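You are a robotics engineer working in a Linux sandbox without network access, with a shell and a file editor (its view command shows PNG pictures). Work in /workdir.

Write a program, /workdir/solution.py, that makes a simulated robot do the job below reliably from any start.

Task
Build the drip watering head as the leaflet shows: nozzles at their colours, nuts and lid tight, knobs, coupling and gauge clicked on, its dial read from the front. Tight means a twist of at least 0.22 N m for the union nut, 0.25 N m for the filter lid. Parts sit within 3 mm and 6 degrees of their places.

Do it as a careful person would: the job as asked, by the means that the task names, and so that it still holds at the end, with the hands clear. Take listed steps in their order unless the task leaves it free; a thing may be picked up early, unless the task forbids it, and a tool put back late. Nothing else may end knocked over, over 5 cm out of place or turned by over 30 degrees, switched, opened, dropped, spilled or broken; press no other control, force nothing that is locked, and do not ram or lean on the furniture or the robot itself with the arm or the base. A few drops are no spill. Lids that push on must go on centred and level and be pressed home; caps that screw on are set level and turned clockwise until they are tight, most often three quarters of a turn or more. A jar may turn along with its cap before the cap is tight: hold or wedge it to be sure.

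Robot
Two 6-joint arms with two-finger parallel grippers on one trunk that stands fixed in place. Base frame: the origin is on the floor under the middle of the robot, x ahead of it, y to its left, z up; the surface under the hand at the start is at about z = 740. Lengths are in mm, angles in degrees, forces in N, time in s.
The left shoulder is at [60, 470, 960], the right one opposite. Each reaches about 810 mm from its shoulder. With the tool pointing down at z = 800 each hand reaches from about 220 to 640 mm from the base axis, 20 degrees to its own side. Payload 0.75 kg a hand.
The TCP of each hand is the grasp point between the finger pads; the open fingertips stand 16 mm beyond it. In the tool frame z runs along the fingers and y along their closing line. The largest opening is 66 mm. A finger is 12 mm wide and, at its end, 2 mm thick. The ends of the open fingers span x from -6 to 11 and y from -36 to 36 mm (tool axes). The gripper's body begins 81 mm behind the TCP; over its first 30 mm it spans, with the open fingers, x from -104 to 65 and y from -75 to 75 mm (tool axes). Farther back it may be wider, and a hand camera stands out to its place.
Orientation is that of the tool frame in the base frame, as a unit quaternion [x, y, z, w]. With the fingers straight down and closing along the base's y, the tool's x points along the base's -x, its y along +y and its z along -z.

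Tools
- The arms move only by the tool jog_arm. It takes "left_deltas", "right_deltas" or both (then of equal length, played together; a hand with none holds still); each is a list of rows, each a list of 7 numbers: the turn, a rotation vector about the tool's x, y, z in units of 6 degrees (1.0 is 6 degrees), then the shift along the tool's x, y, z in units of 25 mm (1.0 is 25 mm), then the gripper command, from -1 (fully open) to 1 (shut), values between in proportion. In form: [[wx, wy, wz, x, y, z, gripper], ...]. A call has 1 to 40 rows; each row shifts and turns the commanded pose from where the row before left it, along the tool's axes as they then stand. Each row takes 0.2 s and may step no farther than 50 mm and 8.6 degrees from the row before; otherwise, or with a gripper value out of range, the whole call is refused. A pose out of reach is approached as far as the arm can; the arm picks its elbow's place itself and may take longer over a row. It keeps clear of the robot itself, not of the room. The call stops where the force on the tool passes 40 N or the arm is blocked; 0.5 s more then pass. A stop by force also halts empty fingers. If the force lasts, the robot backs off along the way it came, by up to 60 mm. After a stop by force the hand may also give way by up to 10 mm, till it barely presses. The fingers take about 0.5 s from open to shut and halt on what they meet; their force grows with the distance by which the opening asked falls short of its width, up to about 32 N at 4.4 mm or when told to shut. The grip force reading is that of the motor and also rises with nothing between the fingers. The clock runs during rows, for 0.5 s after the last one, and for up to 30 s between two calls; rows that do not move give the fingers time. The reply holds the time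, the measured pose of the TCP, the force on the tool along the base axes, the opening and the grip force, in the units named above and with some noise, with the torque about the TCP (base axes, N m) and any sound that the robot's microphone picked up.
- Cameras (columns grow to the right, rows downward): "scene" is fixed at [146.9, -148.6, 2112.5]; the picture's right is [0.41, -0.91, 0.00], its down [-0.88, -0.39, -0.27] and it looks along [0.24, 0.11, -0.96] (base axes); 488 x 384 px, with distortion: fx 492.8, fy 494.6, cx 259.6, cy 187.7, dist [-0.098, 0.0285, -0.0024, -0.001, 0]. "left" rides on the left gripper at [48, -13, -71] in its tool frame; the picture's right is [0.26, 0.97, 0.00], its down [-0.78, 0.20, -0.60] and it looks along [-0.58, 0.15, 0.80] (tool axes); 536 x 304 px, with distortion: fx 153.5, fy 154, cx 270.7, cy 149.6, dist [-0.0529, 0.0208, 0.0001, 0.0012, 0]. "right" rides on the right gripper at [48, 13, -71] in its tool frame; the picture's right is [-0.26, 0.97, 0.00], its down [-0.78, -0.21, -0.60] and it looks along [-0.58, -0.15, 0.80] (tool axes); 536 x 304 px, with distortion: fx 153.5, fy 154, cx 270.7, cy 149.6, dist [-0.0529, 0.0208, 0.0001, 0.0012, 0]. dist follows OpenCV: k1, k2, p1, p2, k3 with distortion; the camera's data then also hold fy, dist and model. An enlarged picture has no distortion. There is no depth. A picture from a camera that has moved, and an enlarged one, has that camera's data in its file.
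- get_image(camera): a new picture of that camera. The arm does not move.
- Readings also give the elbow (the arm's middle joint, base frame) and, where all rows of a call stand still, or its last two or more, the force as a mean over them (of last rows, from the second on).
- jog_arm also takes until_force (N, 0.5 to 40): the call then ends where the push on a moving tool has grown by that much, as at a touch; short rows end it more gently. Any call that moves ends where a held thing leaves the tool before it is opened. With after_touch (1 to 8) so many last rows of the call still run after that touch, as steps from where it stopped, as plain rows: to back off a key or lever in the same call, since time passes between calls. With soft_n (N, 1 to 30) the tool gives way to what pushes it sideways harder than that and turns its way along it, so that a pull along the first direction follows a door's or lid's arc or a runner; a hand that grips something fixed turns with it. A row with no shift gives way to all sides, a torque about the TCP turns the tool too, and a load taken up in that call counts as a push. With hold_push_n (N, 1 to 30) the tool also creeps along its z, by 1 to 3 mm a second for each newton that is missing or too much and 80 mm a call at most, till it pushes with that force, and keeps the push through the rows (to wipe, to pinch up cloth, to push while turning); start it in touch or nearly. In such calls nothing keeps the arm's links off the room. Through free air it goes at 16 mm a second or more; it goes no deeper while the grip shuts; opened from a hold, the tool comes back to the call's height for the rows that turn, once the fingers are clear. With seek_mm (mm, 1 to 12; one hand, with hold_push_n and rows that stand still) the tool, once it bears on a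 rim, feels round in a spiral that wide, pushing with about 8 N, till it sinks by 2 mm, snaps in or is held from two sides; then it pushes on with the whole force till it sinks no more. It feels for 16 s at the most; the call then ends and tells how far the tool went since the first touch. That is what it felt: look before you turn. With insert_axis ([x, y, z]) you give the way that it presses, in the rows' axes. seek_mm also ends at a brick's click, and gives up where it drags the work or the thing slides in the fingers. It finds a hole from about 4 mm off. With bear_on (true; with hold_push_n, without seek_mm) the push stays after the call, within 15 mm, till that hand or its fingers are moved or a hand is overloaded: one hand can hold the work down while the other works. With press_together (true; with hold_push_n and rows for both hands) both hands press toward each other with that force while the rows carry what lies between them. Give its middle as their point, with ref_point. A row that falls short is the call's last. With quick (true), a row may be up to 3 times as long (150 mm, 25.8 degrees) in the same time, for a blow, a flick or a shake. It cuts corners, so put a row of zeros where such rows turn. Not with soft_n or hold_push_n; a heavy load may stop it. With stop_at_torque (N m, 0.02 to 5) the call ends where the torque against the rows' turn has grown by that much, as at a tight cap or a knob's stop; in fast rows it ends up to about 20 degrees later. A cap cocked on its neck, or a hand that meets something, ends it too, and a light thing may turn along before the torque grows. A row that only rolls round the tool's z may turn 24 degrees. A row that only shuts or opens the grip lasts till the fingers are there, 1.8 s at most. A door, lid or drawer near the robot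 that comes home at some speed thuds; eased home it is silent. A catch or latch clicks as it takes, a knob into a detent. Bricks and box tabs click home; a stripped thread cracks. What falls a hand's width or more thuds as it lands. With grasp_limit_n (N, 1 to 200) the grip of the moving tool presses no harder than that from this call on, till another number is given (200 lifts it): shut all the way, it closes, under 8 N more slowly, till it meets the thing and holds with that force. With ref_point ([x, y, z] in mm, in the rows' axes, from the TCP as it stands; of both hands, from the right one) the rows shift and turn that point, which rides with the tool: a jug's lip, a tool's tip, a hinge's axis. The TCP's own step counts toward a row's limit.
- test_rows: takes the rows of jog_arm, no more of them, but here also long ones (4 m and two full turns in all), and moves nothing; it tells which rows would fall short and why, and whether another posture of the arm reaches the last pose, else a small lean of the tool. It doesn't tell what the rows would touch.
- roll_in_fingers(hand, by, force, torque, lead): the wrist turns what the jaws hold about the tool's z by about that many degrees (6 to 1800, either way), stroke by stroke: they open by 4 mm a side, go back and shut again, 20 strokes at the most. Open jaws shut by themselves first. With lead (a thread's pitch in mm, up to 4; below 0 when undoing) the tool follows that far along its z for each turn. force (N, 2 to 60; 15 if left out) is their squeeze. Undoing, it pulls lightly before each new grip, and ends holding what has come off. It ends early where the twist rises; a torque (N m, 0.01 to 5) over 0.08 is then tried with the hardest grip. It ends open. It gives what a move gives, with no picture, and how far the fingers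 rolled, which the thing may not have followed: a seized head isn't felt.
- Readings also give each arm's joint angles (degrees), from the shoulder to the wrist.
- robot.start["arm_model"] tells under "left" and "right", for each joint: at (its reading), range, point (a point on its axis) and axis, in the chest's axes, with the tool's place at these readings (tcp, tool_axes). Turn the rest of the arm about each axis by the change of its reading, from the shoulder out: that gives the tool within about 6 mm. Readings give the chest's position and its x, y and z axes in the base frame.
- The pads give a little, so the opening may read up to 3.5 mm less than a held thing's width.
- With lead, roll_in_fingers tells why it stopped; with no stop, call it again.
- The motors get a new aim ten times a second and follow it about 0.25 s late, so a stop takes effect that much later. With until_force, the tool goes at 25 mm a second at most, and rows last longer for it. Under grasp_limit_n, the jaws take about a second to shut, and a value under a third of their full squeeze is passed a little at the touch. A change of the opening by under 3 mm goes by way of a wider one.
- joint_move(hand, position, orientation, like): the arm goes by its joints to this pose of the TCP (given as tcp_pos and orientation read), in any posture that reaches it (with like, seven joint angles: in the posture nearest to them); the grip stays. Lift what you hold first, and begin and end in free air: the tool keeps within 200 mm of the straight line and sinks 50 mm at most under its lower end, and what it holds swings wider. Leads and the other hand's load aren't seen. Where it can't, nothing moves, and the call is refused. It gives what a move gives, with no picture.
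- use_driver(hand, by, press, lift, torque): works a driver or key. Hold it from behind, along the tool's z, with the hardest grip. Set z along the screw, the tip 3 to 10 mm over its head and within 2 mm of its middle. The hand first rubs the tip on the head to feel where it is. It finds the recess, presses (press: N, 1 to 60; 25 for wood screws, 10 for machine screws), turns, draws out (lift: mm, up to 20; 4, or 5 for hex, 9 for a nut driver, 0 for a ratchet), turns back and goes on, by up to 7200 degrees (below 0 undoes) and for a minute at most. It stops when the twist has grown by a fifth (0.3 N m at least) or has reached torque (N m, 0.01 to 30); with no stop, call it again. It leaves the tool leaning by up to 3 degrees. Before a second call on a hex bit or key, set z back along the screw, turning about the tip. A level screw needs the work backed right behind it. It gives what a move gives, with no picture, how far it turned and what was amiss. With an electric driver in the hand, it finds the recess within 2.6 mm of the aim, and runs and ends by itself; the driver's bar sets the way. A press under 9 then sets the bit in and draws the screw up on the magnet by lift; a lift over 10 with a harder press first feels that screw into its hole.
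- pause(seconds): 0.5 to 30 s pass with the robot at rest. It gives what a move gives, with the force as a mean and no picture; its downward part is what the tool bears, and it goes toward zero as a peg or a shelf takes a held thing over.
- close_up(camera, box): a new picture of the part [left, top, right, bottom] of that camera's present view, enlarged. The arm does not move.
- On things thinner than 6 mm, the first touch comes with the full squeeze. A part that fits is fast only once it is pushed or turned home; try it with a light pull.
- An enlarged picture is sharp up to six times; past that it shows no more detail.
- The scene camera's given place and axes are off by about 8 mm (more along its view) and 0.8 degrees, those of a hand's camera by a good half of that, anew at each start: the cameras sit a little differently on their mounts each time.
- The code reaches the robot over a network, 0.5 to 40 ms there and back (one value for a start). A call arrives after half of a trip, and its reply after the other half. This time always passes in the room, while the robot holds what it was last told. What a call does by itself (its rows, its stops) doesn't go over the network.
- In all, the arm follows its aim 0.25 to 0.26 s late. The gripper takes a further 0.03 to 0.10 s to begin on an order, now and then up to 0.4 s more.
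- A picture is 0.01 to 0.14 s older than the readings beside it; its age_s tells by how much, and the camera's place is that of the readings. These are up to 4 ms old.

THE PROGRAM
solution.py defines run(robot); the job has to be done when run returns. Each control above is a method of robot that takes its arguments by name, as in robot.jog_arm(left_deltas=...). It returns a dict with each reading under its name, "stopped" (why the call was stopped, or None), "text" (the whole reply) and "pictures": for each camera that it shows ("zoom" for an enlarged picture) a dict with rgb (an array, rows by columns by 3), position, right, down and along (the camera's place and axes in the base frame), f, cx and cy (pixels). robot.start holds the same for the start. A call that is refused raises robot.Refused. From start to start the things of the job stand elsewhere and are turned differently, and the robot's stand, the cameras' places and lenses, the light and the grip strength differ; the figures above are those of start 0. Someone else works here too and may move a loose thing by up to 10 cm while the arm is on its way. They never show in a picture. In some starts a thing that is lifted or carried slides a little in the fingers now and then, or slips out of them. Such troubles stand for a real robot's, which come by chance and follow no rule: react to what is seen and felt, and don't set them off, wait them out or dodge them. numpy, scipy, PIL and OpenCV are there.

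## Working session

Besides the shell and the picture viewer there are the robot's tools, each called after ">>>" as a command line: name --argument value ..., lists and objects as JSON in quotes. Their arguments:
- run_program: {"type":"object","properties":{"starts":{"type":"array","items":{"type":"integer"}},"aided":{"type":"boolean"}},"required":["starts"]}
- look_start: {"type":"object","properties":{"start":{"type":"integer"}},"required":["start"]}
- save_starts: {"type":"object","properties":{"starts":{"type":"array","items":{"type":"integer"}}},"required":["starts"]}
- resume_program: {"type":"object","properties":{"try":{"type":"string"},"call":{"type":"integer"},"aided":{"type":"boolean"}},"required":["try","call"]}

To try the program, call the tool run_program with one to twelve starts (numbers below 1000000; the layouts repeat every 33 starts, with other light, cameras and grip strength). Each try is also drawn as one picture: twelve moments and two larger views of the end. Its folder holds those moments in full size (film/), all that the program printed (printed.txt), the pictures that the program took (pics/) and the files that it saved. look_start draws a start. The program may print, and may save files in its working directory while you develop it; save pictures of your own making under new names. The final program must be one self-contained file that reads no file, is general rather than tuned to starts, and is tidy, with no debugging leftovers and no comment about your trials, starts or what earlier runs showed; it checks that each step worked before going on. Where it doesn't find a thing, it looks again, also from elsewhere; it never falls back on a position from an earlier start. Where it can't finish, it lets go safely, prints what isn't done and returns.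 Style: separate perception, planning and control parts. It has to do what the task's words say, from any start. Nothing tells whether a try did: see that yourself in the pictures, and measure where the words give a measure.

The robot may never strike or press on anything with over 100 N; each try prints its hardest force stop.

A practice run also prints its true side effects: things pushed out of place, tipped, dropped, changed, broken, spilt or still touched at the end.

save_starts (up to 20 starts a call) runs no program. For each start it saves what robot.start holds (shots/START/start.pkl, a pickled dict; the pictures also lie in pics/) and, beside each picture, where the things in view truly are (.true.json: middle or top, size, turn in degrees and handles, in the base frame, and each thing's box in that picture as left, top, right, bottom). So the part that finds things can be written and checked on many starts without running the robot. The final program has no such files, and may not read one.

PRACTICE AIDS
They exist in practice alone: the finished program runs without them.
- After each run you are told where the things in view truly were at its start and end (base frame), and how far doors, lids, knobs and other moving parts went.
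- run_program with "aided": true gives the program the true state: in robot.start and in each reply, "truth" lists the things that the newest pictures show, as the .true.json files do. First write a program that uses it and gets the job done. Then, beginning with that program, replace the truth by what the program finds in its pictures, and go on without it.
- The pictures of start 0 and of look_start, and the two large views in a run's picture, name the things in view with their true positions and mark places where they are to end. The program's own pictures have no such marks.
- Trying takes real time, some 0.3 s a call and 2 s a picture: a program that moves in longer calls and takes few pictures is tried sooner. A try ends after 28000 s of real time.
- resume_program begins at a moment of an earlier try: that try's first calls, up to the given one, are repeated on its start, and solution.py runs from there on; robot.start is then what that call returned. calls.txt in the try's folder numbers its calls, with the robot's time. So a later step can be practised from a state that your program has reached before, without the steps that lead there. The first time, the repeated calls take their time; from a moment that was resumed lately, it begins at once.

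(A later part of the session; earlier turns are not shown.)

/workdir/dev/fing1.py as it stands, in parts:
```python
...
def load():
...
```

```bash
cd /workdir; cat src/60_control.py; cat dev/ex9.py dev/ex9r.py dev/dbg.py dev/sh.py build.sh
```

```text
# ======================================================================================
# Control
# ======================================================================================

class Arm:
    """Moves one hand to true poses, allowing for the give and the friction of its joints."""

    SCATTER = np.array([0.08, 0.15, 0.15, 0.12, 0.12, 0.15])    # degrees by which a small step may miss
    REVERSAL = np.array([0.4, 4.0, 1.5, 0.4, 0.4, 0.4])         # how much worse it is where it turns back
    STIFFNESS = np.array([0.75, 4.6, 4.0, 0.18, 0.65, 0.18])    # N m per degree

    def __init__(self, body, hand):
        self.body, self.hand, self.chain = body, hand, body.calibration.arms[hand]
        self.grip = -1.0
        self.read(body.robot.start)
        self.forget_command()

    def read(self, reply):
        """Takes the readings; the pose is told more finely than the joint angles, so both are used."""
        angles = np.array(reply[self.hand + "_joint angles"])[Kinematics.JOINTS]
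        tool, jacobian = self.chain.jacobian(angles)
        noise = np.array([0.1] * 3 + [0.06] * 3)
        jacobian, miss = jacobian / noise[:, None], twist_between(tool, read_pose(reply, self.hand)) / noise
        self.angles = angles + np.linalg.solve(jacobian.T @ jacobian + np.eye(6) / 0.04 ** 2, jacobian.T @ miss)
        self.gap = reply[self.hand + "_finger_gap"]
        self.squeeze = reply[self.hand + "_grasp_force"]
        self.force = np.array(reply[self.hand + "_wrist_force"])
        self.torque = np.array(reply[self.hand + "_torque"])

    def forget_command(self):
        self.command, self.lead, self.way = self.angles.copy(), np.zeros(6), np.zeros(6)

    @property
    def true_angles(self):
        return self.angles + self.body.calibration.joint_errors(self.hand, self.angles)

    @property
    def tool(self):
        return self.chain.forward(self.true_angles)

    @property
    def camera(self):
        return self.tool @ self.body.calibration.mount(self.hand)

    def trail(self, angles, way):
        """How far the joints stay behind their command when they have last moved that way."""
        load = self.chain.weight_torques(angles)[1]
        friction = np.array([0.13, 0.17 + 0.08 * load, 0.28, 0.11, 0.18, 0.1])
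        return way * friction + (0, 0.55 - 0.13 * load, 0, 0, 0, 0)

    def rows_to(self, command):
        """One row, or as many as it takes, to a command for the joints."""
        step = inverse(self.chain.forward(self.command)) @ self.chain.forward(command)
        turn = rotvec(step[:3, :3])
        if length(turn) > 8.4 or length(step[:3, 3]) > 49:
            return self.rows_to((self.command + command) / 2) + self.rows_to(command)
        self.command = command
        return [[*(turn / 6), *(step[:3, 3] / 25), self.grip]]

    def still(self, count):
        return [[0.0] * 6 + [self.grip]] * count

    def rows_through(self, postures):
        """Rows that take the joints through true angles."""
        rows, last = [], self.angles
        for true in postures:
            angles = true - self.body.calibration.joint_errors(self.hand, true)
            self.way = np.where(abs(angles - last) > 0.01, np.sign(angles - last), self.way)
            rows += self.rows_to(angles + self.lead + self.trail(angles, self.way))
            last = angles
        return rows

    def posture(self, goal):
        angles = self.chain.backward(goal)
        if angles is None:
            raise Trouble(f"the {self.hand} hand cannot reach {goal[:3, 3].round()}")
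        return angles

    def way_through(self, corners, pace):
        """Postures through the given ones, about `pace` mm apart, with a soft start and end."""
        corners = np.array([self.true_angles, *corners])
        tools = [self.chain.forward(angles) for angles in corners]
        steps = [max(length(twist_between(a, b)[:3]) / pace, 1e-6) for a, b in zip(tools, tools[1:])]
        marks = np.r_[0, np.cumsum(np.maximum(steps, np.abs(np.diff(corners, axis=0)).max(1) / 7))]
        count = int(marks[-1]) + 1 + 2 * (marks[-1] > 0.3)
        speeds = np.minimum(np.minimum(np.arange(count) + 1.5, count - np.arange(count) - 0.3), 3)
        if speeds.max() * marks[-1] > 1.15 * speeds.sum():
            speeds = np.insert(speeds, count // 2, speeds.max())
        stops = np.cumsum(speeds) / speeds.sum() * marks[-1]
        return np.column_stack([np.interp(stops, marks, joint) for joint in corners.T])

    def straight(self, goals):
        """Postures on straight lines through the goals."""
        corners, postures = [self.tool, *goals], []
        for a, b in zip(corners, corners[1:]):
            twist = twist_between(a, b)
            count = int(max(length(twist[:3]) / 15, length(twist[3:]) / 5)) + 1
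            postures += [self.posture(moved(a, twist * k / count)) for k in range(1, count + 1)]
        return postures

    def relax(self):
        """Rows that take the strain off the shoulder and the elbow, which would otherwise creep on."""
        way = self.way * (1, 0, 0, 1, 1, 1)
        command = self.command + self.trail(self.angles, way) - self.trail(self.angles, self.way)
        self.way = way
        return self.still(1) + self.rows_to(command)

    def learn_lead(self, share):
        """Beyond its trail, a joint that has just moved shows the lead that it needs."""
        self.lead += share * (self.command - self.angles - self.trail(self.angles, self.way) - self.lead)

    def move(self, *goals, pace=30.0, rest=True):
        self.body.move({self: self.straight(goals)}, pace, rest)

    def nudge(self, goal, point, slack):
        """One small step of those joints that help to bring a point of the tool to its place in the goal.

        `slack` is the twist by which it may miss. Returns False where no step is worth making.
        """
        tool, jacobian = self.chain.jacobian(self.true_angles, point)
        jacobian = jacobian / np.array(slack)[:, None]
        miss = twist_between(tool @ pose(point), goal @ pose(point)) / slack
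        risk = ((jacobian * self.SCATTER) ** 2).sum(0)
        best, step = miss @ miss - 1, None
        for use in itertools.product((0, 1), repeat=6):
            part = jacobian * use
            trial = np.linalg.solve(part.T @ part + np.eye(6) * 1e-3, part.T @ miss)
            cost = length(miss - part @ trial) ** 2 + risk @ (use * np.where(trial * self.way > 0, 0.3, self.REVERSAL))
            if cost < best:
                best, step = cost, trial
        if step is None:
            return False
        way = np.where(step != 0, np.sign(step), self.way)
        command = self.command + step + self.trail(self.angles, way) - self.trail(self.angles, self.way)
        self.way = way
        rows = self.rows_to(command - 0.4 * step) + self.rows_to(command)
        self.body.play({self: rows + (self.relax() if step[1:3].any() else [])})
        self.learn_lead(0.4)
        return True

    def settle(self, goal, point=FINGERTIP, slack=(0.2, 0.2, 0.5, 0.5, 0.5, 1.0), tries=10):
        """Brings the tool to a pose near by; gives the twist that is left."""
        for _ in range(tries):
            if not self.nudge(goal, point, slack):
                break
        return twist_between(self.tool @ pose(point), goal @ pose(point))

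    def sink(self, goal, point=FINGERTIP, within=0.4):
        """Lowers the tool into a pose in steps that grow smaller, so that it does not pass it."""
        for _ in range(8):
            above = carry(self.tool, point)[2] - carry(goal, point)[2]
            if above < within:
                break
            self.move(shifted(goal, UP * (min(0.3 * above, 2) if above > 1.5 else 0)), pace=5, rest=False)
        return twist_between(self.tool @ pose(point), goal @ pose(point))

    def give_for(self, force, point):
        """By how much the joints must be commanded on to push with a force at a point of the tool."""
        _, jacobian = self.chain.jacobian(self.true_angles, point)
        return np.degrees(jacobian[:3]).T @ force / 1000 / self.STIFFNESS

    def open_to(self, gap, **options):
        self.grip = float(np.clip(1 - gap / 33, -1, 1))
        return self.body.play({self: self.still(1)}, **options)

    def picture(self, box):
        box = [int(round(side)) for side in box]
        return self.body.robot.close_up(camera=self.hand, box=box)["pictures"]["zoom"]

    def look(self, points, border=6):
        """An enlarged view of the hand's camera that takes in the points."""
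        camera, lens = self.camera, self.body.robot.start["pictures"][self.hand]
        local = carry(inverse(camera), points)
        flat = (local[:, :2] / np.maximum(local[:, 2:], 1)).clip(-2, 2)
        r2, (k1, k2) = (flat ** 2).sum(1, keepdims=True).clip(max=4), lens["dist"][:2]
        pixels = flat * (1 + k1 * r2 + k2 * r2 ** 2) * lens["f"] + (lens["cx"], lens["cy"])
        size = np.array(lens["rgb"].shape[1::-1])
        low, high = (pixels.min(0) - border).clip(0, size), (pixels.max(0) + border).clip(0, size)
        half = size / 2 * np.clip(((high - low) / size).max(), 1 / 6, 1)
        middle = ((low + high) / 2).clip(half, size - half)
        return View(self.picture([*(middle - half), *(middle + half)]), camera, self.tool, self.gap)


class Body:
    """The robot: both arms and what is known of them."""

    def __init__(self, robot):
        self.robot, self.calibration = robot, Calibration(robot.start)
        self.arms = {hand: Arm(self, hand) for hand in HANDS}

    def call(self, name, **arguments):
        try:
            reply = getattr(self.robot, name)(**arguments)
        except self.robot.Refused as refusal:
            for arm in self.arms.values():
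                arm.forget_command()
            raise Trouble(f"{name} was refused: {refusal}") from refusal
        for arm in self.arms.values():
            arm.read(reply)
        return reply

    def play(self, rows, **options):
        """Plays rows for one arm or both; a stop is a trouble."""
        count = max(map(len, rows.values()))
        rows = {arm: some + arm.still(count - len(some)) for arm, some in rows.items()}
        for first in range(0, count, 40):
            deltas = {arm.hand + "_deltas": np.array(some[first:first + 40]).tolist() for arm, some in rows.items()}
            reply = self.call("jog_arm", **deltas, **options)
            if reply["stopped"]:
                for arm in rows:
                    arm.forget_command()
                raise Trouble(reply["stopped"])
        return reply

    def move(self, postures, pace=30.0, rest=True):
        """Moves one arm or both at once, each through its own postures."""
        self.play({arm: arm.rows_through(arm.way_through(some, pace)) + (arm.relax() if rest else [])
                   for arm, some in postures.items()})
        for arm in postures:
            arm.learn_lead(0.8)
def azim(arm,p): return heading(np.asarray(p)-arm.chain.shoulder)
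def viewpoint(arm,target,distance,pitch,yaw=None,off=10):
    R=tool_turn(azim(arm,target) if yaw is None else yaw,pitch); m=arm.body.calibration.mount(arm.hand)[:3,3]
    sight=unit(np.r_[-np.tan(np.radians(off))*unit(m[:2]),1]); return pose(np.asarray(target)-R@(m+distance*sight),R)
def box(c,r,z0,z1): return np.array([(c[0]+a*r,c[1]+b*r,z) for a,b in((1,0),(-1,0),(0,1),(0,-1),(.7,.7),(.7,-.7),(-.7,.7),(-.7,-.7)) for z in(z0,z1)])
def park(arm):
    s=np.sign(arm.chain.shoulder[1]); return pose((300,s*400,980),tool_turn(-s*15))
LOG=open('log.txt','w'); VIEWS=[]; IMS=[]
def say(*a): print(*a,file=LOG,flush=True)
def keep(v,tag,*things):
    im=cv2.resize(np.ascontiguousarray(v.rgb[:,:,::-1]),None,fx=1,fy=1)
    for shape,at,others in things: draw(v,shape,at,others,im,sc=1)
    IMS.append(label(im,tag)); VIEWS.append(pack(v,tag=tag,things=[t[1] for t in things])); cv2.imwrite('v%03d.png'%len(IMS),im)
def sounds(r): return [l for l in r['text'].split('\n') if not l.startswith(('left_','right_','chest','time_s','left joints','right joints'))]
class Test:
    def __init__(s,robot):
        s.b=Body(robot); s.c=s.b.calibration; s.placed=[]; s.robot=robot
        s.b.move({a:[a.posture(park(a))] for a in s.b.arms.values()})
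        s.truth=robot.get_image(camera='scene')['truth']+robot.start['truth']
        t=s.tr('manifold plate')[0]; s.mark=Mark(*t['centre'][:2],740,t['yaw'])
    def tr(s,n): return [t for t in s.truth if t['name']==n]
    def others(s): return np.vstack([NO_SOLIDS]+[k.shape.solids(s.mark.pose@X) for k,X in s.placed])
    def calibrate(s,h):
        c=s.c; arm=s.b.arms[h]
        c.mounts[h],q=find_mount(arm.picture([170,80,370,200]),c.mounts[h],arm.gap)
        for i,(d,pitch,dy) in enumerate(((380,25,0),(300,20,-30),(280,30,25),(260,12,0))):
            p=s.mark.pose[:3,3]+(0,0,30)
            for more in (0,10,20):
                q=arm.chain.backward(viewpoint(arm,p,d,pitch+more,azim(arm,p)+dy,14+more))
                if q is not None: break
            if q is None: continue
            s.b.move({arm:[q]}); v=arm.look(box(p,130,755,800)); X=s.mark.pose
            if i<2: X=max((slide(v,PLATE,moved(X,np.r_[0,0,0,0,0,a]),50,2.5) for a in(-9,-6,-3,0,3,6,9)),key=lambda x:x[1])[0]
            f=fit_edges(v,PLATE,X,[30,30,20,5,5,8],7,worth=60); say(h,'%.2f'%f.score)
            if f.score>.72: c.add_sighting(h,arm.angles,s.mark,inverse(v.camera)@f.pose,c.PLATE_NOISE)
    def travel(s,arm,goal,z=885):
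        here=arm.tool; up=shifted(here,UP*max(0,z-here[2,3])); over=shifted(goal,UP*max(0,z-goal[2,3]))
        def easy(g):
            for back in range(0,100,5):
                q=arm.chain.backward(shifted(g,-back*unit((g[:3,3]-arm.chain.shoulder)*(1,1,0))))
                if q is not None: return q
        s.b.move({arm:[easy(shifted(here,UP*20)),easy(up),easy(over),easy(shifted(goal,UP*20)),arm.posture(goal)]})
    def hold_for(s,kind,pitch,xg=3.6):
        R=tool_turn(0,pitch); return inverse(pose(UP*kind.grip_height-R@(xg,0,16),R))
    def least_pitch(s,arm,kind,points):
        for pitch in range(0,46,2):
            H=inverse(s.hold_for(kind,pitch))
            if all(arm.chain.span(flat_pose(*p,azim(arm,p))@H)<584 for p in points): return pitch
    def see(s,arm,kind,X,reach,tag,mark=None):
        v=arm.look(box(X[:3,3],kind.radius+reach,X[2,3],X[2,3]+kind.height))
        Y=slide(v,kind.shape,X,reach,.7)[0] if reach>4 else X
        f=fit_edges(v,kind.shape,Y,[8,8,6,.3,.3,.01],2); keep(v,'%s %.2f'%(tag,f.score),(kind.shape,f.pose,NO_SOLIDS))
        say(tag,'%.2f'%f.score,f.points,(f.pose-X)[:3,3]); seen=inverse(v.camera)@f.pose
        if mark is not None and f.score>.7: s.c.add_sighting(arm.hand,arm.angles,mark,seen,s.c.PART_NOISE)
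        return pose((arm.camera@seen)[:3,3],X[:3,:3])
    def see_held(s,arm,kind,hold,tag,v=None):
        X=arm.tool@hold; v=v or arm.look(box(X[:3,3],kind.radius+4,X[2,3],X[2,3]+kind.height))
        f=fit_edges(v,kind.shape,X,[3,3,3,4,4,.01],2,worth=30); new=inverse(v.tool)@f.pose
        keep(v,'%s %.2f'%(tag,f.score),(kind.shape,f.pose,NO_SOLIDS)); say(tag,'%.2f'%f.score,f.points,'change(tool)',twist_between(hold,new),'gap',arm.gap,arm.squeeze); return new
    def pick(s,arm,kind,p,pitch,xg=3.6):
        X=flat_pose(*p,azim(arm,p)); hold=s.hold_for(kind,pitch,xg); H=inverse(hold); clear=kind.height-kind.grip_height; mark=Mark(*p)
        say('=== pick',kind.name,p,'pitch',pitch); arm.grip=1-min(66,kind.grip_width+20)/33
        s.travel(arm,shifted(X@H,UP*(clear+40))); X=s.see(arm,kind,X,22,kind.name+' far',mark)
        arm.move(shifted(X@H,UP*(clear+8)),pace=15); X=s.see(arm,kind,X,4,'near',mark)
        say('settle',arm.settle(shifted(X@H,UP*(clear+7)),slack=(.6,.6,2,1,1,2),tries=4))
        say('sink',arm.sink(X@H)); X=s.see(arm,kind,X,3,'at'); say('true miss',twist_between(arm.tool,X@H))
        hold=inverse(arm.tool)@X; hold[1,3]=0
        r=arm.open_to(0,grasp_limit_n=kind.squeeze); say('closed',arm.gap,arm.squeeze,sounds(r),twist_between(arm.tool,X@H)); r=s.b.call('pause',seconds=.5); say(arm.gap,arm.squeeze)
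        arm.move(shifted(arm.tool,UP*25),pace=6); return s.see_held(arm,kind,hold,'held')
    def see_plate(s,arm,tag,target,held=None,r=45):
        v=arm.look(box(target,r,target[2]-25,target[2]+5)); o=s.others()
        if held: o=np.vstack([o,held[0].shape.solids(arm.tool@held[1])])
        f=fit_edges(v,PLATE,s.mark.pose,[4,4,3,.5,.5,1],2.5,o,worth=60); keep(v,'%s %.2f'%(tag,f.score),(PLATE,f.pose,o))
        say(tag,'%.2f'%f.score,f.points,carry(f.pose@inverse(s.mark.pose),target)-target,twist_between(s.mark.pose,f.pose)[3:]); seen=inverse(v.camera)@f.pose
        if f.score>.65: s.c.add_sighting(arm.hand,arm.angles,s.mark,seen,s.c.PLATE_NOISE)
        return arm.camera@seen
    def over(s,arm,kind,hold,rim,yaw=None):
        """held part to 2 mm over the rim (plate frame point)"""
        p=carry(s.mark.pose,rim); yaw=azim(arm,p)+(yaw or 0)
        at=lambda P,h:flat_pose(*(carry(P,rim)+UP*h),yaw)@inverse(hold)
        s.travel(arm,at(s.mark.pose,25),z=max(885,at(s.mark.pose,25)[2,3]+35)); P=s.see_plate(arm,'plate far',p,(kind,hold),70); hold=s.see_held(arm,kind,hold,'held2')
        arm.move(at(P,5),pace=10); P=s.see_plate(arm,'plate near',p,(kind,hold))
        say('settle',arm.settle(at(P,4),hold[:3,3],slack=(.4,.4,1.5,1,1,2),tries=6))
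        return hold,flat_pose(*carry(P,rim),yaw)
    def state(s,arm,hold,R,tag,r=None):
        X=arm.tool@hold; say(tag,'part-rim',(X-R)[:3,3],'tilt %.1f'%angle_between(X[:3,2],UP),'F',arm.force,'gap %.1f %.0f'%(arm.gap,arm.squeeze),sounds(r) if r else '')
    def lower(s,arm,hold,R,depths):
        for d in depths:
            arm.body.play({arm:arm.rows_through(arm.way_through([arm.posture(shifted(R,-UP*d)@inverse(hold))],3))}); s.state(arm,hold,R,'cmd -%.1f'%d,s.b.last)
            if (arm.tool@hold)[2,3]-(R[2,3]-d)>3: return False
        return True
    def press(s,arm,hold,R,forces):
        c0=arm.command.copy(); g=arm.give_for(-UP,hold[:3,3])
        for F in forces:
            a=arm.command.copy(); r=s.b.play({arm:sum([arm.rows_to(a+(c0+g*F-a)*k/3) for k in(1,2,3)],[])}); s.state(arm,hold,R,'press %d'%F,r)
    def screw(s,arm,hold,R,tag):
        e=np.eye(6)[5]*np.sign(arm.chain.chain(arm.angles)[2][5]@arm.tool[:3,2]); q0=arm.angles@e; g0=arm.command@e-q0
        def note(t,r): X=arm.tool@hold; say(t,'q %.1f c-q %.2f Tz %.2f'%(arm.angles@e-q0,(arm.command-arm.angles)@e-g0,arm.torque[2]),(X-R)[:3,3],arm.force,'gap %.1f %.0f'%(arm.gap,arm.squeeze),sounds(r))
        def turn(step,n,**k):
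            rows=sum([arm.rows_to(arm.command+e*step) for i in range(n)],[]); r=s.b.call('jog_arm',**{arm.hand+'_deltas':rows},**k)
            if r['stopped']: say(r['stopped']); arm.forget_command()
            return r
        tight=False
        for stroke in range(3):
            while arm.angles@e<145 and not tight:
                r=turn(5,4); note('turn',r); tight=(arm.command-arm.angles)@e-g0>.7
            if tight: break
            arm.open_to(66); turn(-8,37); q0-=296; r=arm.open_to(0); note('regrip',r)
        s.see_plate(arm,'tight',R[:3,3]-UP*30)
        for k in range(6): note('more',turn(1.5,1))
        r=arm.open_to(0,grasp_limit_n=200); note('hard',r)
        for k in range(12): note('more',turn(1.5+k//3,1))
        note('ease',turn(-((arm.command-arm.angles)@e-g0)/2,2))
    def leave(s,arm,kind,hold,R,by=12):
        X=arm.tool@hold; r=arm.open_to(min(66,kind.grip_width+by)); say('open',sounds(r)); arm.move(shifted(arm.tool,UP*(kind.height-kind.grip_height+25)),pace=10)
        return s.check(arm,kind,X)
    def check(s,arm,kind,X):
        P=s.see_plate(arm,'after',X[:3,3]+UP*10,(kind,inverse(arm.tool)@X),50); v=unpack(VIEWS[-1]); P0=VIEWS[-1]['things'][0]
        f=fit_edges(v,kind.shape,X,[3,3,6,5,5,.01],3,worth=30); L=inverse(P0)@f.pose; keep(v,'placed %.2f'%f.score,(kind.shape,f.pose,NO_SOLIDS))
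        say('PLACED',kind.name,'%.2f'%f.score,L[:3,3],'tilt %.1f'%angle_between(L[:3,2],UP)); return L
    def finish(s): pickle.dump(VIEWS,open('views.pkl','wb')); s.robot.get_image(camera='scene')
_call=Body.call
def call(self,name,**k):
    self.last=_call(self,name,**k); return self.last
Body.call=call
def run(robot):
    T=Test(robot)
    try:
        left=T.mark.y>60
        if left:
            arm=T.b.arms['left']; T.calibrate('left'); near=lambda n,p:np.array(min(T.tr(n),key=lambda t:length(np.array(t['centre'][:2])-p))['centre'][:2])
            col=min((-78,78),key=lambda x:length(carry(T.mark.pose,(x,0,0))-arm.chain.shoulder))
            for kind,n,p,rim,depths in((SEAL,'rubber seal',(440,310),(col,OUTLET_ROW,56.4),(-1,1,2.5)),(NOZZLE,'red nozzle',(505,380),(col,OUTLET_ROW,56.4),(-1,3,7)),
                                  (NUT,'union nut',(575,450),(col,OUTLET_ROW,97.5),(-1,20,38,41,44,47)),(KNOB,'valve knob',(643,450),(col,VALVE_ROW,58.1),(-1,1,3,5,7,9,11,13))):
                p=np.r_[near(n,p),BOARD+kind.raised]; pitch=T.least_pitch(arm,kind,[p,p+UP*50,carry(T.mark.pose,rim)])
                hold=T.pick(arm,kind,p,pitch,0 if kind is NUT else 3.6); hold,R=T.over(arm,kind,hold,rim,140 if kind in(NUT,LID) else 0); T.lower(arm,hold,R,depths)
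                if kind is KNOB: T.press(arm,hold,R,(4,8,12,16,20,24,0))
                if kind is NUT:
                    T.press(arm,hold,R,(2,)); T.screw(arm,hold,R,kind.name)
                T.placed.append((kind,T.leave(arm,kind,hold,R)))
        else:
            arm=T.b.arms['right']; T.calibrate('right'); lid=np.array(T.tr('filter lid')[0]['centre'][:2])
            for kind,p,rim,depths in((SCREEN,T.tr('filter screen')[0]['centre'][:2],(0,REAR_ROW,78.4),(-1,16,30,34,36)),(GASKET,T.tr('filter gasket')[0]['centre'][:2],(0,REAR_ROW,78.4),(-1,1,3,6,10,14,16)),
                                  (LID,lid,(0,REAR_ROW,78.4),(-1,1,3,5,7,9,11,13,15)),(COUPLING,lid+(0,-95),(-78,REAR_ROW,63.6),(-1,2,5,8,11,14,16,18,20)),(GAUGE,lid+(88,-45),(78,REAR_ROW,57.6),(-1,2,4,6,8,10,12,14))):
                p=np.r_[p,BOARD+kind.raised]; pitch=T.least_pitch(arm,kind,[p,p+UP*50,carry(T.mark.pose,rim)+UP*25])
                hold=T.pick(arm,kind,p,pitch,0 if kind is LID else 3.6); hold,R=T.over(arm,kind,hold,rim,140 if kind in(NUT,LID) else 0); T.lower(arm,hold,R,depths)
                if kind in(COUPLING,GAUGE): T.press(arm,hold,R,(4,8,12,16,20,24,0))
                if kind is LID:
                    T.press(arm,hold,R,(2,)); T.screw(arm,hold,R,kind.name)
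                T.placed.append((kind,T.leave(arm,kind,hold,R)))
    finally: T.finish()


# ---------------- development helpers
import pickle, time, os
np.set_printoptions(precision=2, suppress=True, linewidth=200)
def draw(view, shape, at, others=NO_SOLIDS, im=None, col=(0,255,0), sc=1.5):
    if im is None: im=cv2.resize(np.ascontiguousarray(view.rgb[:,:,::-1]),None,fx=sc,fy=sc,interpolation=cv2.INTER_CUBIC)
    for p in view.outline(shape,at,others,3)[1]: cv2.circle(im,tuple(np.round(((p+.5)*sc-.5)*16).astype(int)),9,col,-1,cv2.LINE_AA,4)
    return im
def sheet(ims,cols,name):
    h=max(i.shape[0] for i in ims);w=max(i.shape[1] for i in ims)
    ims=[cv2.copyMakeBorder(i,0,h-i.shape[0],0,w-i.shape[1],0) for i in ims]
    while len(ims)%cols: ims.append(ims[0]*0)
    cv2.imwrite(name,np.vstack([np.hstack(ims[i:i+cols]) for i in range(0,len(ims),cols)]))
def label(im,text):
    cv2.putText(im,text,(3,14),0,.5,(0,0,0),3); cv2.putText(im,text,(3,14),0,.5,(0,255,255),1); return im
def pack(v,**k):
    return dict(png=cv2.imencode('.png',v.rgb)[1],f=v.focal,cx=v.centre[0],cy=v.centre[1],camera=v.camera,tool=v.tool,gap=v.gap,**k)
def unpack(d): return View(dict(d,rgb=cv2.imdecode(d['png'],1)),d['camera'],d['tool'],d['gap'])
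import sys,cv2,glob; sys.path.insert(0,'dev')
from L import *
ims=[]
for a in sys.argv[2:]:
    if ':' in a:
        d,r=a.split(':')
        for part in r.split(','):
            lo,hi=(part.split('-')*2)[:2]; ims+=[cv2.imread('runs/%s/v%03d.png'%(d,i)) for i in range(int(lo),int(hi)+1)]
    else: ims.append(cv2.imread(a))
sheet([i for i in ims if i is not None],int(sys.argv[1]),'dev/t.png')
#!/bin/bash
cd /workdir; cat src/*.py > dev/lib.py; cat dev/lib.py "$@" > solution.py; python3 -m py_compile solution.py && wc -l solution.py
```

```bash
cd /workdir; tail -8 runs/019_start25/calls.txt | cut -c1-400; tail -5 runs/019_start25/printed.txt; ls runs/019_start25 runs/019_start25/film; grep -n -A30 "union nut" runs/018_start11/log.txt | cut -c1-250 | tail -32; python3 dev/sh.py 3 019_start25:9-12
```

```text
48 65.8 s jog_arm
49 67.3 s jog_arm
50 68.1 s jog_arm
51 68.1 s close_up
52 69.5 s jog_arm
53 70.5 s pause
54 71.8 s jog_arm
55 71.8 s get_image
               for arm, some in postures.items()})
               ^^^^^^^^^^^^^^^^^^^^^^^^^^^^^^^^^^^
  File "solution.py", line 808, in play
    raise Trouble(reply["stopped"])
<run_path>.Trouble: stopped in row 4 (right hand): the held thing left the tool; the commanded pose is now the measured one
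runs/019_start25:
calls.txt
film
film.png
log.txt
pics
printed.txt
solution.py
v001.png
v002.png
v003.png
v004.png
v005.png
v006.png
v007.png
v008.png
v009.png
v010.png
v011.png
v012.png
views.pkl

runs/019_start25/film:
00_0s.png
01_3s.png
02_10s.png
03_24s.png
04_29s.png
05_35s.png
06_40s.png
07_46s.png
08_52s.png
09_67s.png
10_72s.png
11_72s.png
49:=== pick union nut [575. 459. 748.] pitch 0
50:union nut far 0.88 139 [ 1.91 -6.    2.8 ]
51-near 0.94 232 [-0.09 -0.42 -1.05]
52-settle [-1.34 -0.46 -0.74 -0.61  0.33  0.03]
53-sink [ 0.61  1.19  0.95  0.25 -0.15  0.14]
54-at 0.93 251 [-0.05 -0.18 -0.55]
55-true miss [ 0.52  0.95  0.41  0.25 -0.15  0.14]
56-closed 35.4 22.6 ["left joints allow a turn about the tool's z of: [170.0, -170.0]"] [ 0.82  0.15  0.89  0.24 -0.22  0.08]
57-35.4 23.1
58-held 0.98 220 change(tool) [-0.32 -0.14 -0.34 -0.42 -0.43  0.  ] gap 35.4 22.6
59-plate far 0.89 246 [ 0.07 -0.14 -0.12] [-0.12 -0.16  0.03]
60-held2 0.98 221 change(tool) [ 0.01 -0.03 -0.05  0.1  -0.06  0.  ] gap 35.4 23.0
61-plate near 0.89 279 [-0.39 -0.14  0.48] [ 0.03 -0.13  0.03]
62-settle [ 0.29  0.17 -1.67  0.61 -0.1   0.01]
63-cmd --1.0 part-rim [0.96 0.31 1.46] tilt 0.3 F [-4.5  4.6  2.2] gap 35.4 23 ["left joints allow a turn about the tool's z of: [170.0, -180.0]"]
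64-cmd -8.0 part-rim [ 1.02 -0.41 -7.78] tilt 0.2 F [ 2.3 -1.3  5.3] gap 35.4 23 ["left joints allow a turn about the tool's z of: [170.0, -180.0]"]
65-cmd -16.0 part-rim [  0.76  -0.32 -15.25] tilt 0.2 F [ 3.6 -1.2  4.6] gap 35.4 22 ["left joints allow a turn about the tool's z of: [170.0, -180.0]"]
66-cmd -24.0 part-rim [  1.23  -0.5  -22.82] tilt 0.2 F [ 2.  -1.8  5.4] gap 35.4 23 ["left joints allow a turn about the tool's z of: [170.0, -180.0]"]
67-cmd -32.0 part-rim [  0.76  -0.18 -32.49] tilt 0.2 F [ 1.1 -1.   4.5] gap 35.4 23 ["left joints allow a turn about the tool's z of: [170.0, -180.0]"]
68-cmd -38.0 part-rim [  0.61  -0.6  -37.59] tilt 0.2 F [ 1.9 -1.6  4.3] gap 35.4 23 ["left joints allow a turn about the tool's z of: [170.0, -180.0]"]
69-cmd -41.0 part-rim [  0.42  -0.48 -39.87] tilt 0.1 F [-1.6  2.3  7.2] gap 35.4 23 ["left joints allow a turn about the tool's z of: [170.0, -180.0]"]
70-cmd -44.0 part-rim [  0.03  -0.25 -42.52] tilt 0.1 F [-2.   1.7  7.3] gap 35.4 22 ["left joints allow a turn about the tool's z of: [170.0, -180.0]"]
71-cmd -47.0 part-rim [  0.18  -0.32 -42.64] tilt 0.1 F [-3.8  4.4 16.2] gap 35.4 23 ["left joints allow a turn about the tool's z of: [170.0, -180.0]"]
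72-time_s: 190.1
73-left_tcp_pos: [342.8, 180.7, 803.6]
74-left_orientation: [0.983, -0.183, -0.003, -0.019]
75-left_wrist_force: [1.5, -2.1, 2.2]
76-left_mean force: [2.09, -2.69, 2.06]
77-left_torque: [0.2, 0.09, -0.04]
78-left_finger_gap: 66.1
79-left_grasp_force: 0.0
80-left_joint angles: [46.5, 26.2, 0.0, 105.6, -2.1, 49.7, -153.3]
```

View /workdir/dev/t.png

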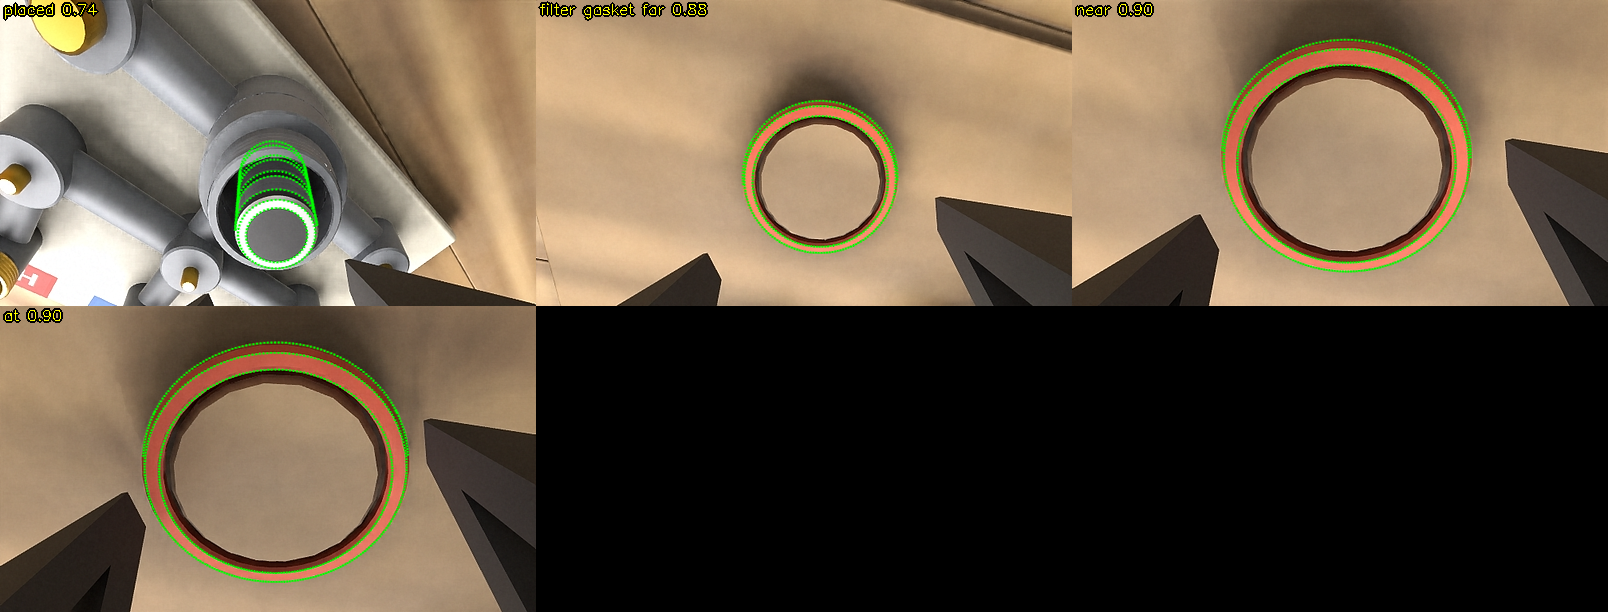

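```bash
cd /workdir; sed -n 80,100p runs/018_start11/log.txt | cut -c1-400; cat runs/019_start11/printed.txt | cut -c1-300 | tail; python3 - <<'E'
import json
d=json.load(open('shots/11/pics/000_scene.true.json'))
for t in (d if isinstance(d,list) else d.get('things',d)): print(t)
E
```

```text
left_joint angles: [46.5, 26.2, 0.0, 105.6, -2.1, 49.7, -153.3]
left_elbow: [188.0, 335.0, 1203.2]
right_tcp_pos: [299.7, -399.5, 976.6]
right_orientation: [-0.128, 0.992, 0.008, -0.001]
right_wrist_force: [0.8, -0.4, -0.6]
right_mean force: [-0.09, -0.1, -0.04]
right_torque: [0.03, -0.02, 0.0]
right_finger_gap: 66.1
right_grasp_force: 0.1
right_joint angles: [15.7, -18.2, 0.0, 125.1, 1.0, 73.1, 0.6]
right_elbow: [24.1, -480.0, 1264.2]
chest position: [0.0, -0.0, 960.0]
chest axes: [[1.0, 0.0, 0.0], [0.0, 1.0, 0.0], [0.0, 0.0, 1.0]]
fingers rolled: 275.0
strokes: 5
rolled part-rim [  0.74  -0.81 -55.41] tilt 0.9 F [ 1.5 -2.1  2.2] gap 66.1 0 
time_s: 261.0
left_tcp_pos: [342.0, 181.6, 784.5]
left_orientation: [0.925, -0.379, -0.01, -0.028]
left_wrist_force: [-1.5, 0.1, 4.1]
left_mean force: [-1.2, 1.11, 3.73]
{'name': 'manifold plate', 'centre': [394.0, 100.0, 779.0], 'size': [240.0, 200.0, 79.0], 'yaw': -94.0, 'tilt': 0, 'foot_top_z': [740.0, 819.0], 'box': [175, 182, 276, 275]}
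{'name': 'rubber seal', 'centre': [440.0, 455.0, 757.0], 'size': [20.0, 20.0, 5.0], 'yaw': -91.0, 'tilt': 0, 'foot_top_z': [755.0, 760.0]}
{'name': 'red nozzle', 'centre': [504.0, 384.0, 771.0], 'size': [20.0, 20.0, 46.0], 'yaw': -91.0, 'tilt': 0, 'foot_top_z': [748.0, 794.0], 'box': [231, 140, 237, 153]}
{'name': 'rubber seal', 'centre': [439.0, 385.0, 757.0], 'size': [20.0, 20.0, 5.0], 'yaw': -91.0, 'tilt': 0, 'foot_top_z': [755.0, 760.0], 'box': [209, 151, 216, 156]}
{'name': 'blue nozzle', 'centre': [504.0, 314.0, 771.0], 'size': [20.0, 20.0, 46.0], 'yaw': -91.0, 'tilt': 0, 'foot_top_z': [748.0, 794.0], 'box': [237, 152, 244, 168]}
{'name': 'rubber seal', 'centre': [439.0, 315.0, 757.0], 'size': [20.0, 20.0, 5.0], 'yaw': -91.0, 'tilt': 0, 'foot_top_z': [755.0, 760.0], 'box': [214, 165, 222, 170]}
{'name': 'yellow nozzle', 'centre': [505.0, 454.0, 771.0], 'size': [20.0, 20.0, 46.0], 'yaw': -91.0, 'tilt': 0, 'foot_top_z': [748.0, 794.0], 'box': [225, 127, 232, 140]}
{'name': 'filter screen', 'centre': [599.0, 183.0, 764.0], 'size': [28.0, 28.0, 48.0], 'yaw': 169.0, 'tilt': 0, 'foot_top_z': [740.0, 788.0], 'box': [283, 173, 295, 194]}
{'name': 'filter gasket', 'centre': [430.0, -209.0, 757.0], 'size': [58.0, 58.0, 4.0], 'yaw': -87.0, 'tilt': 0, 'foot_top_z': [755.0, 759.0], 'box': [267, 318, 298, 347]}
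{'name': 'union nut', 'centre': [575.0, 459.0, 756.0], 'size': [36.0, 36.0, 16.0], 'yaw': -91.0, 'tilt': 0, 'foot_top_z': [748.0, 764.0], 'box': [243, 129, 255, 139]}
{'name': 'valve knob', 'centre': [643.0, 453.0, 758.0], 'size': [28.0, 28.0, 20.0], 'yaw': -91.0, 'tilt': 0, 'foot_top_z': [748.0, 768.0], 'box': [266, 126, 275, 135]}
{'name': 'union nut', 'centre': [574.0, 384.0, 756.0], 'size': [36.0, 36.0, 16.0], 'yaw': -91.0, 'tilt': 0, 'foot_top_z': [748.0, 764.0], 'box': [251, 141, 262, 152]}
{'name': 'valve knob', 'centre': [650.0, 395.0, 758.0], 'size': [28.0, 28.0, 20.0], 'yaw': -117.0, 'tilt': 0, 'foot_top_z': [748.0, 768.0], 'box': [274, 135, 283, 145]}
{'name': 'union nut', 'centre': [574.0, 309.0, 756.0], 'size': [36.0, 36.0, 16.0], 'yaw': -91.0, 'tilt': 0, 'foot_top_z': [748.0, 764.0], 'box': [258, 155, 271, 167]}
{'name': 'valve knob', 'centre': [660.0, 308.0, 758.0], 'size': [28.0, 28.0, 20.0], 'yaw': 141.0, 'tilt': 0, 'foot_top_z': [748.0, 768.0], 'box': [288, 150, 298, 160]}
{'name': 'filter lid', 'centre': [514.0, -114.0, 763.0], 'size': [58.0, 58.0, 30.0], 'yaw': -87.0, 'tilt': 0, 'foot_top_z': [748.0, 778.0], 'box': [289, 264, 319, 295]}
```

```bash
cd /workdir; python3 dev/sh.py 3 019_start11:21-30
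```

```text
(no output)
```

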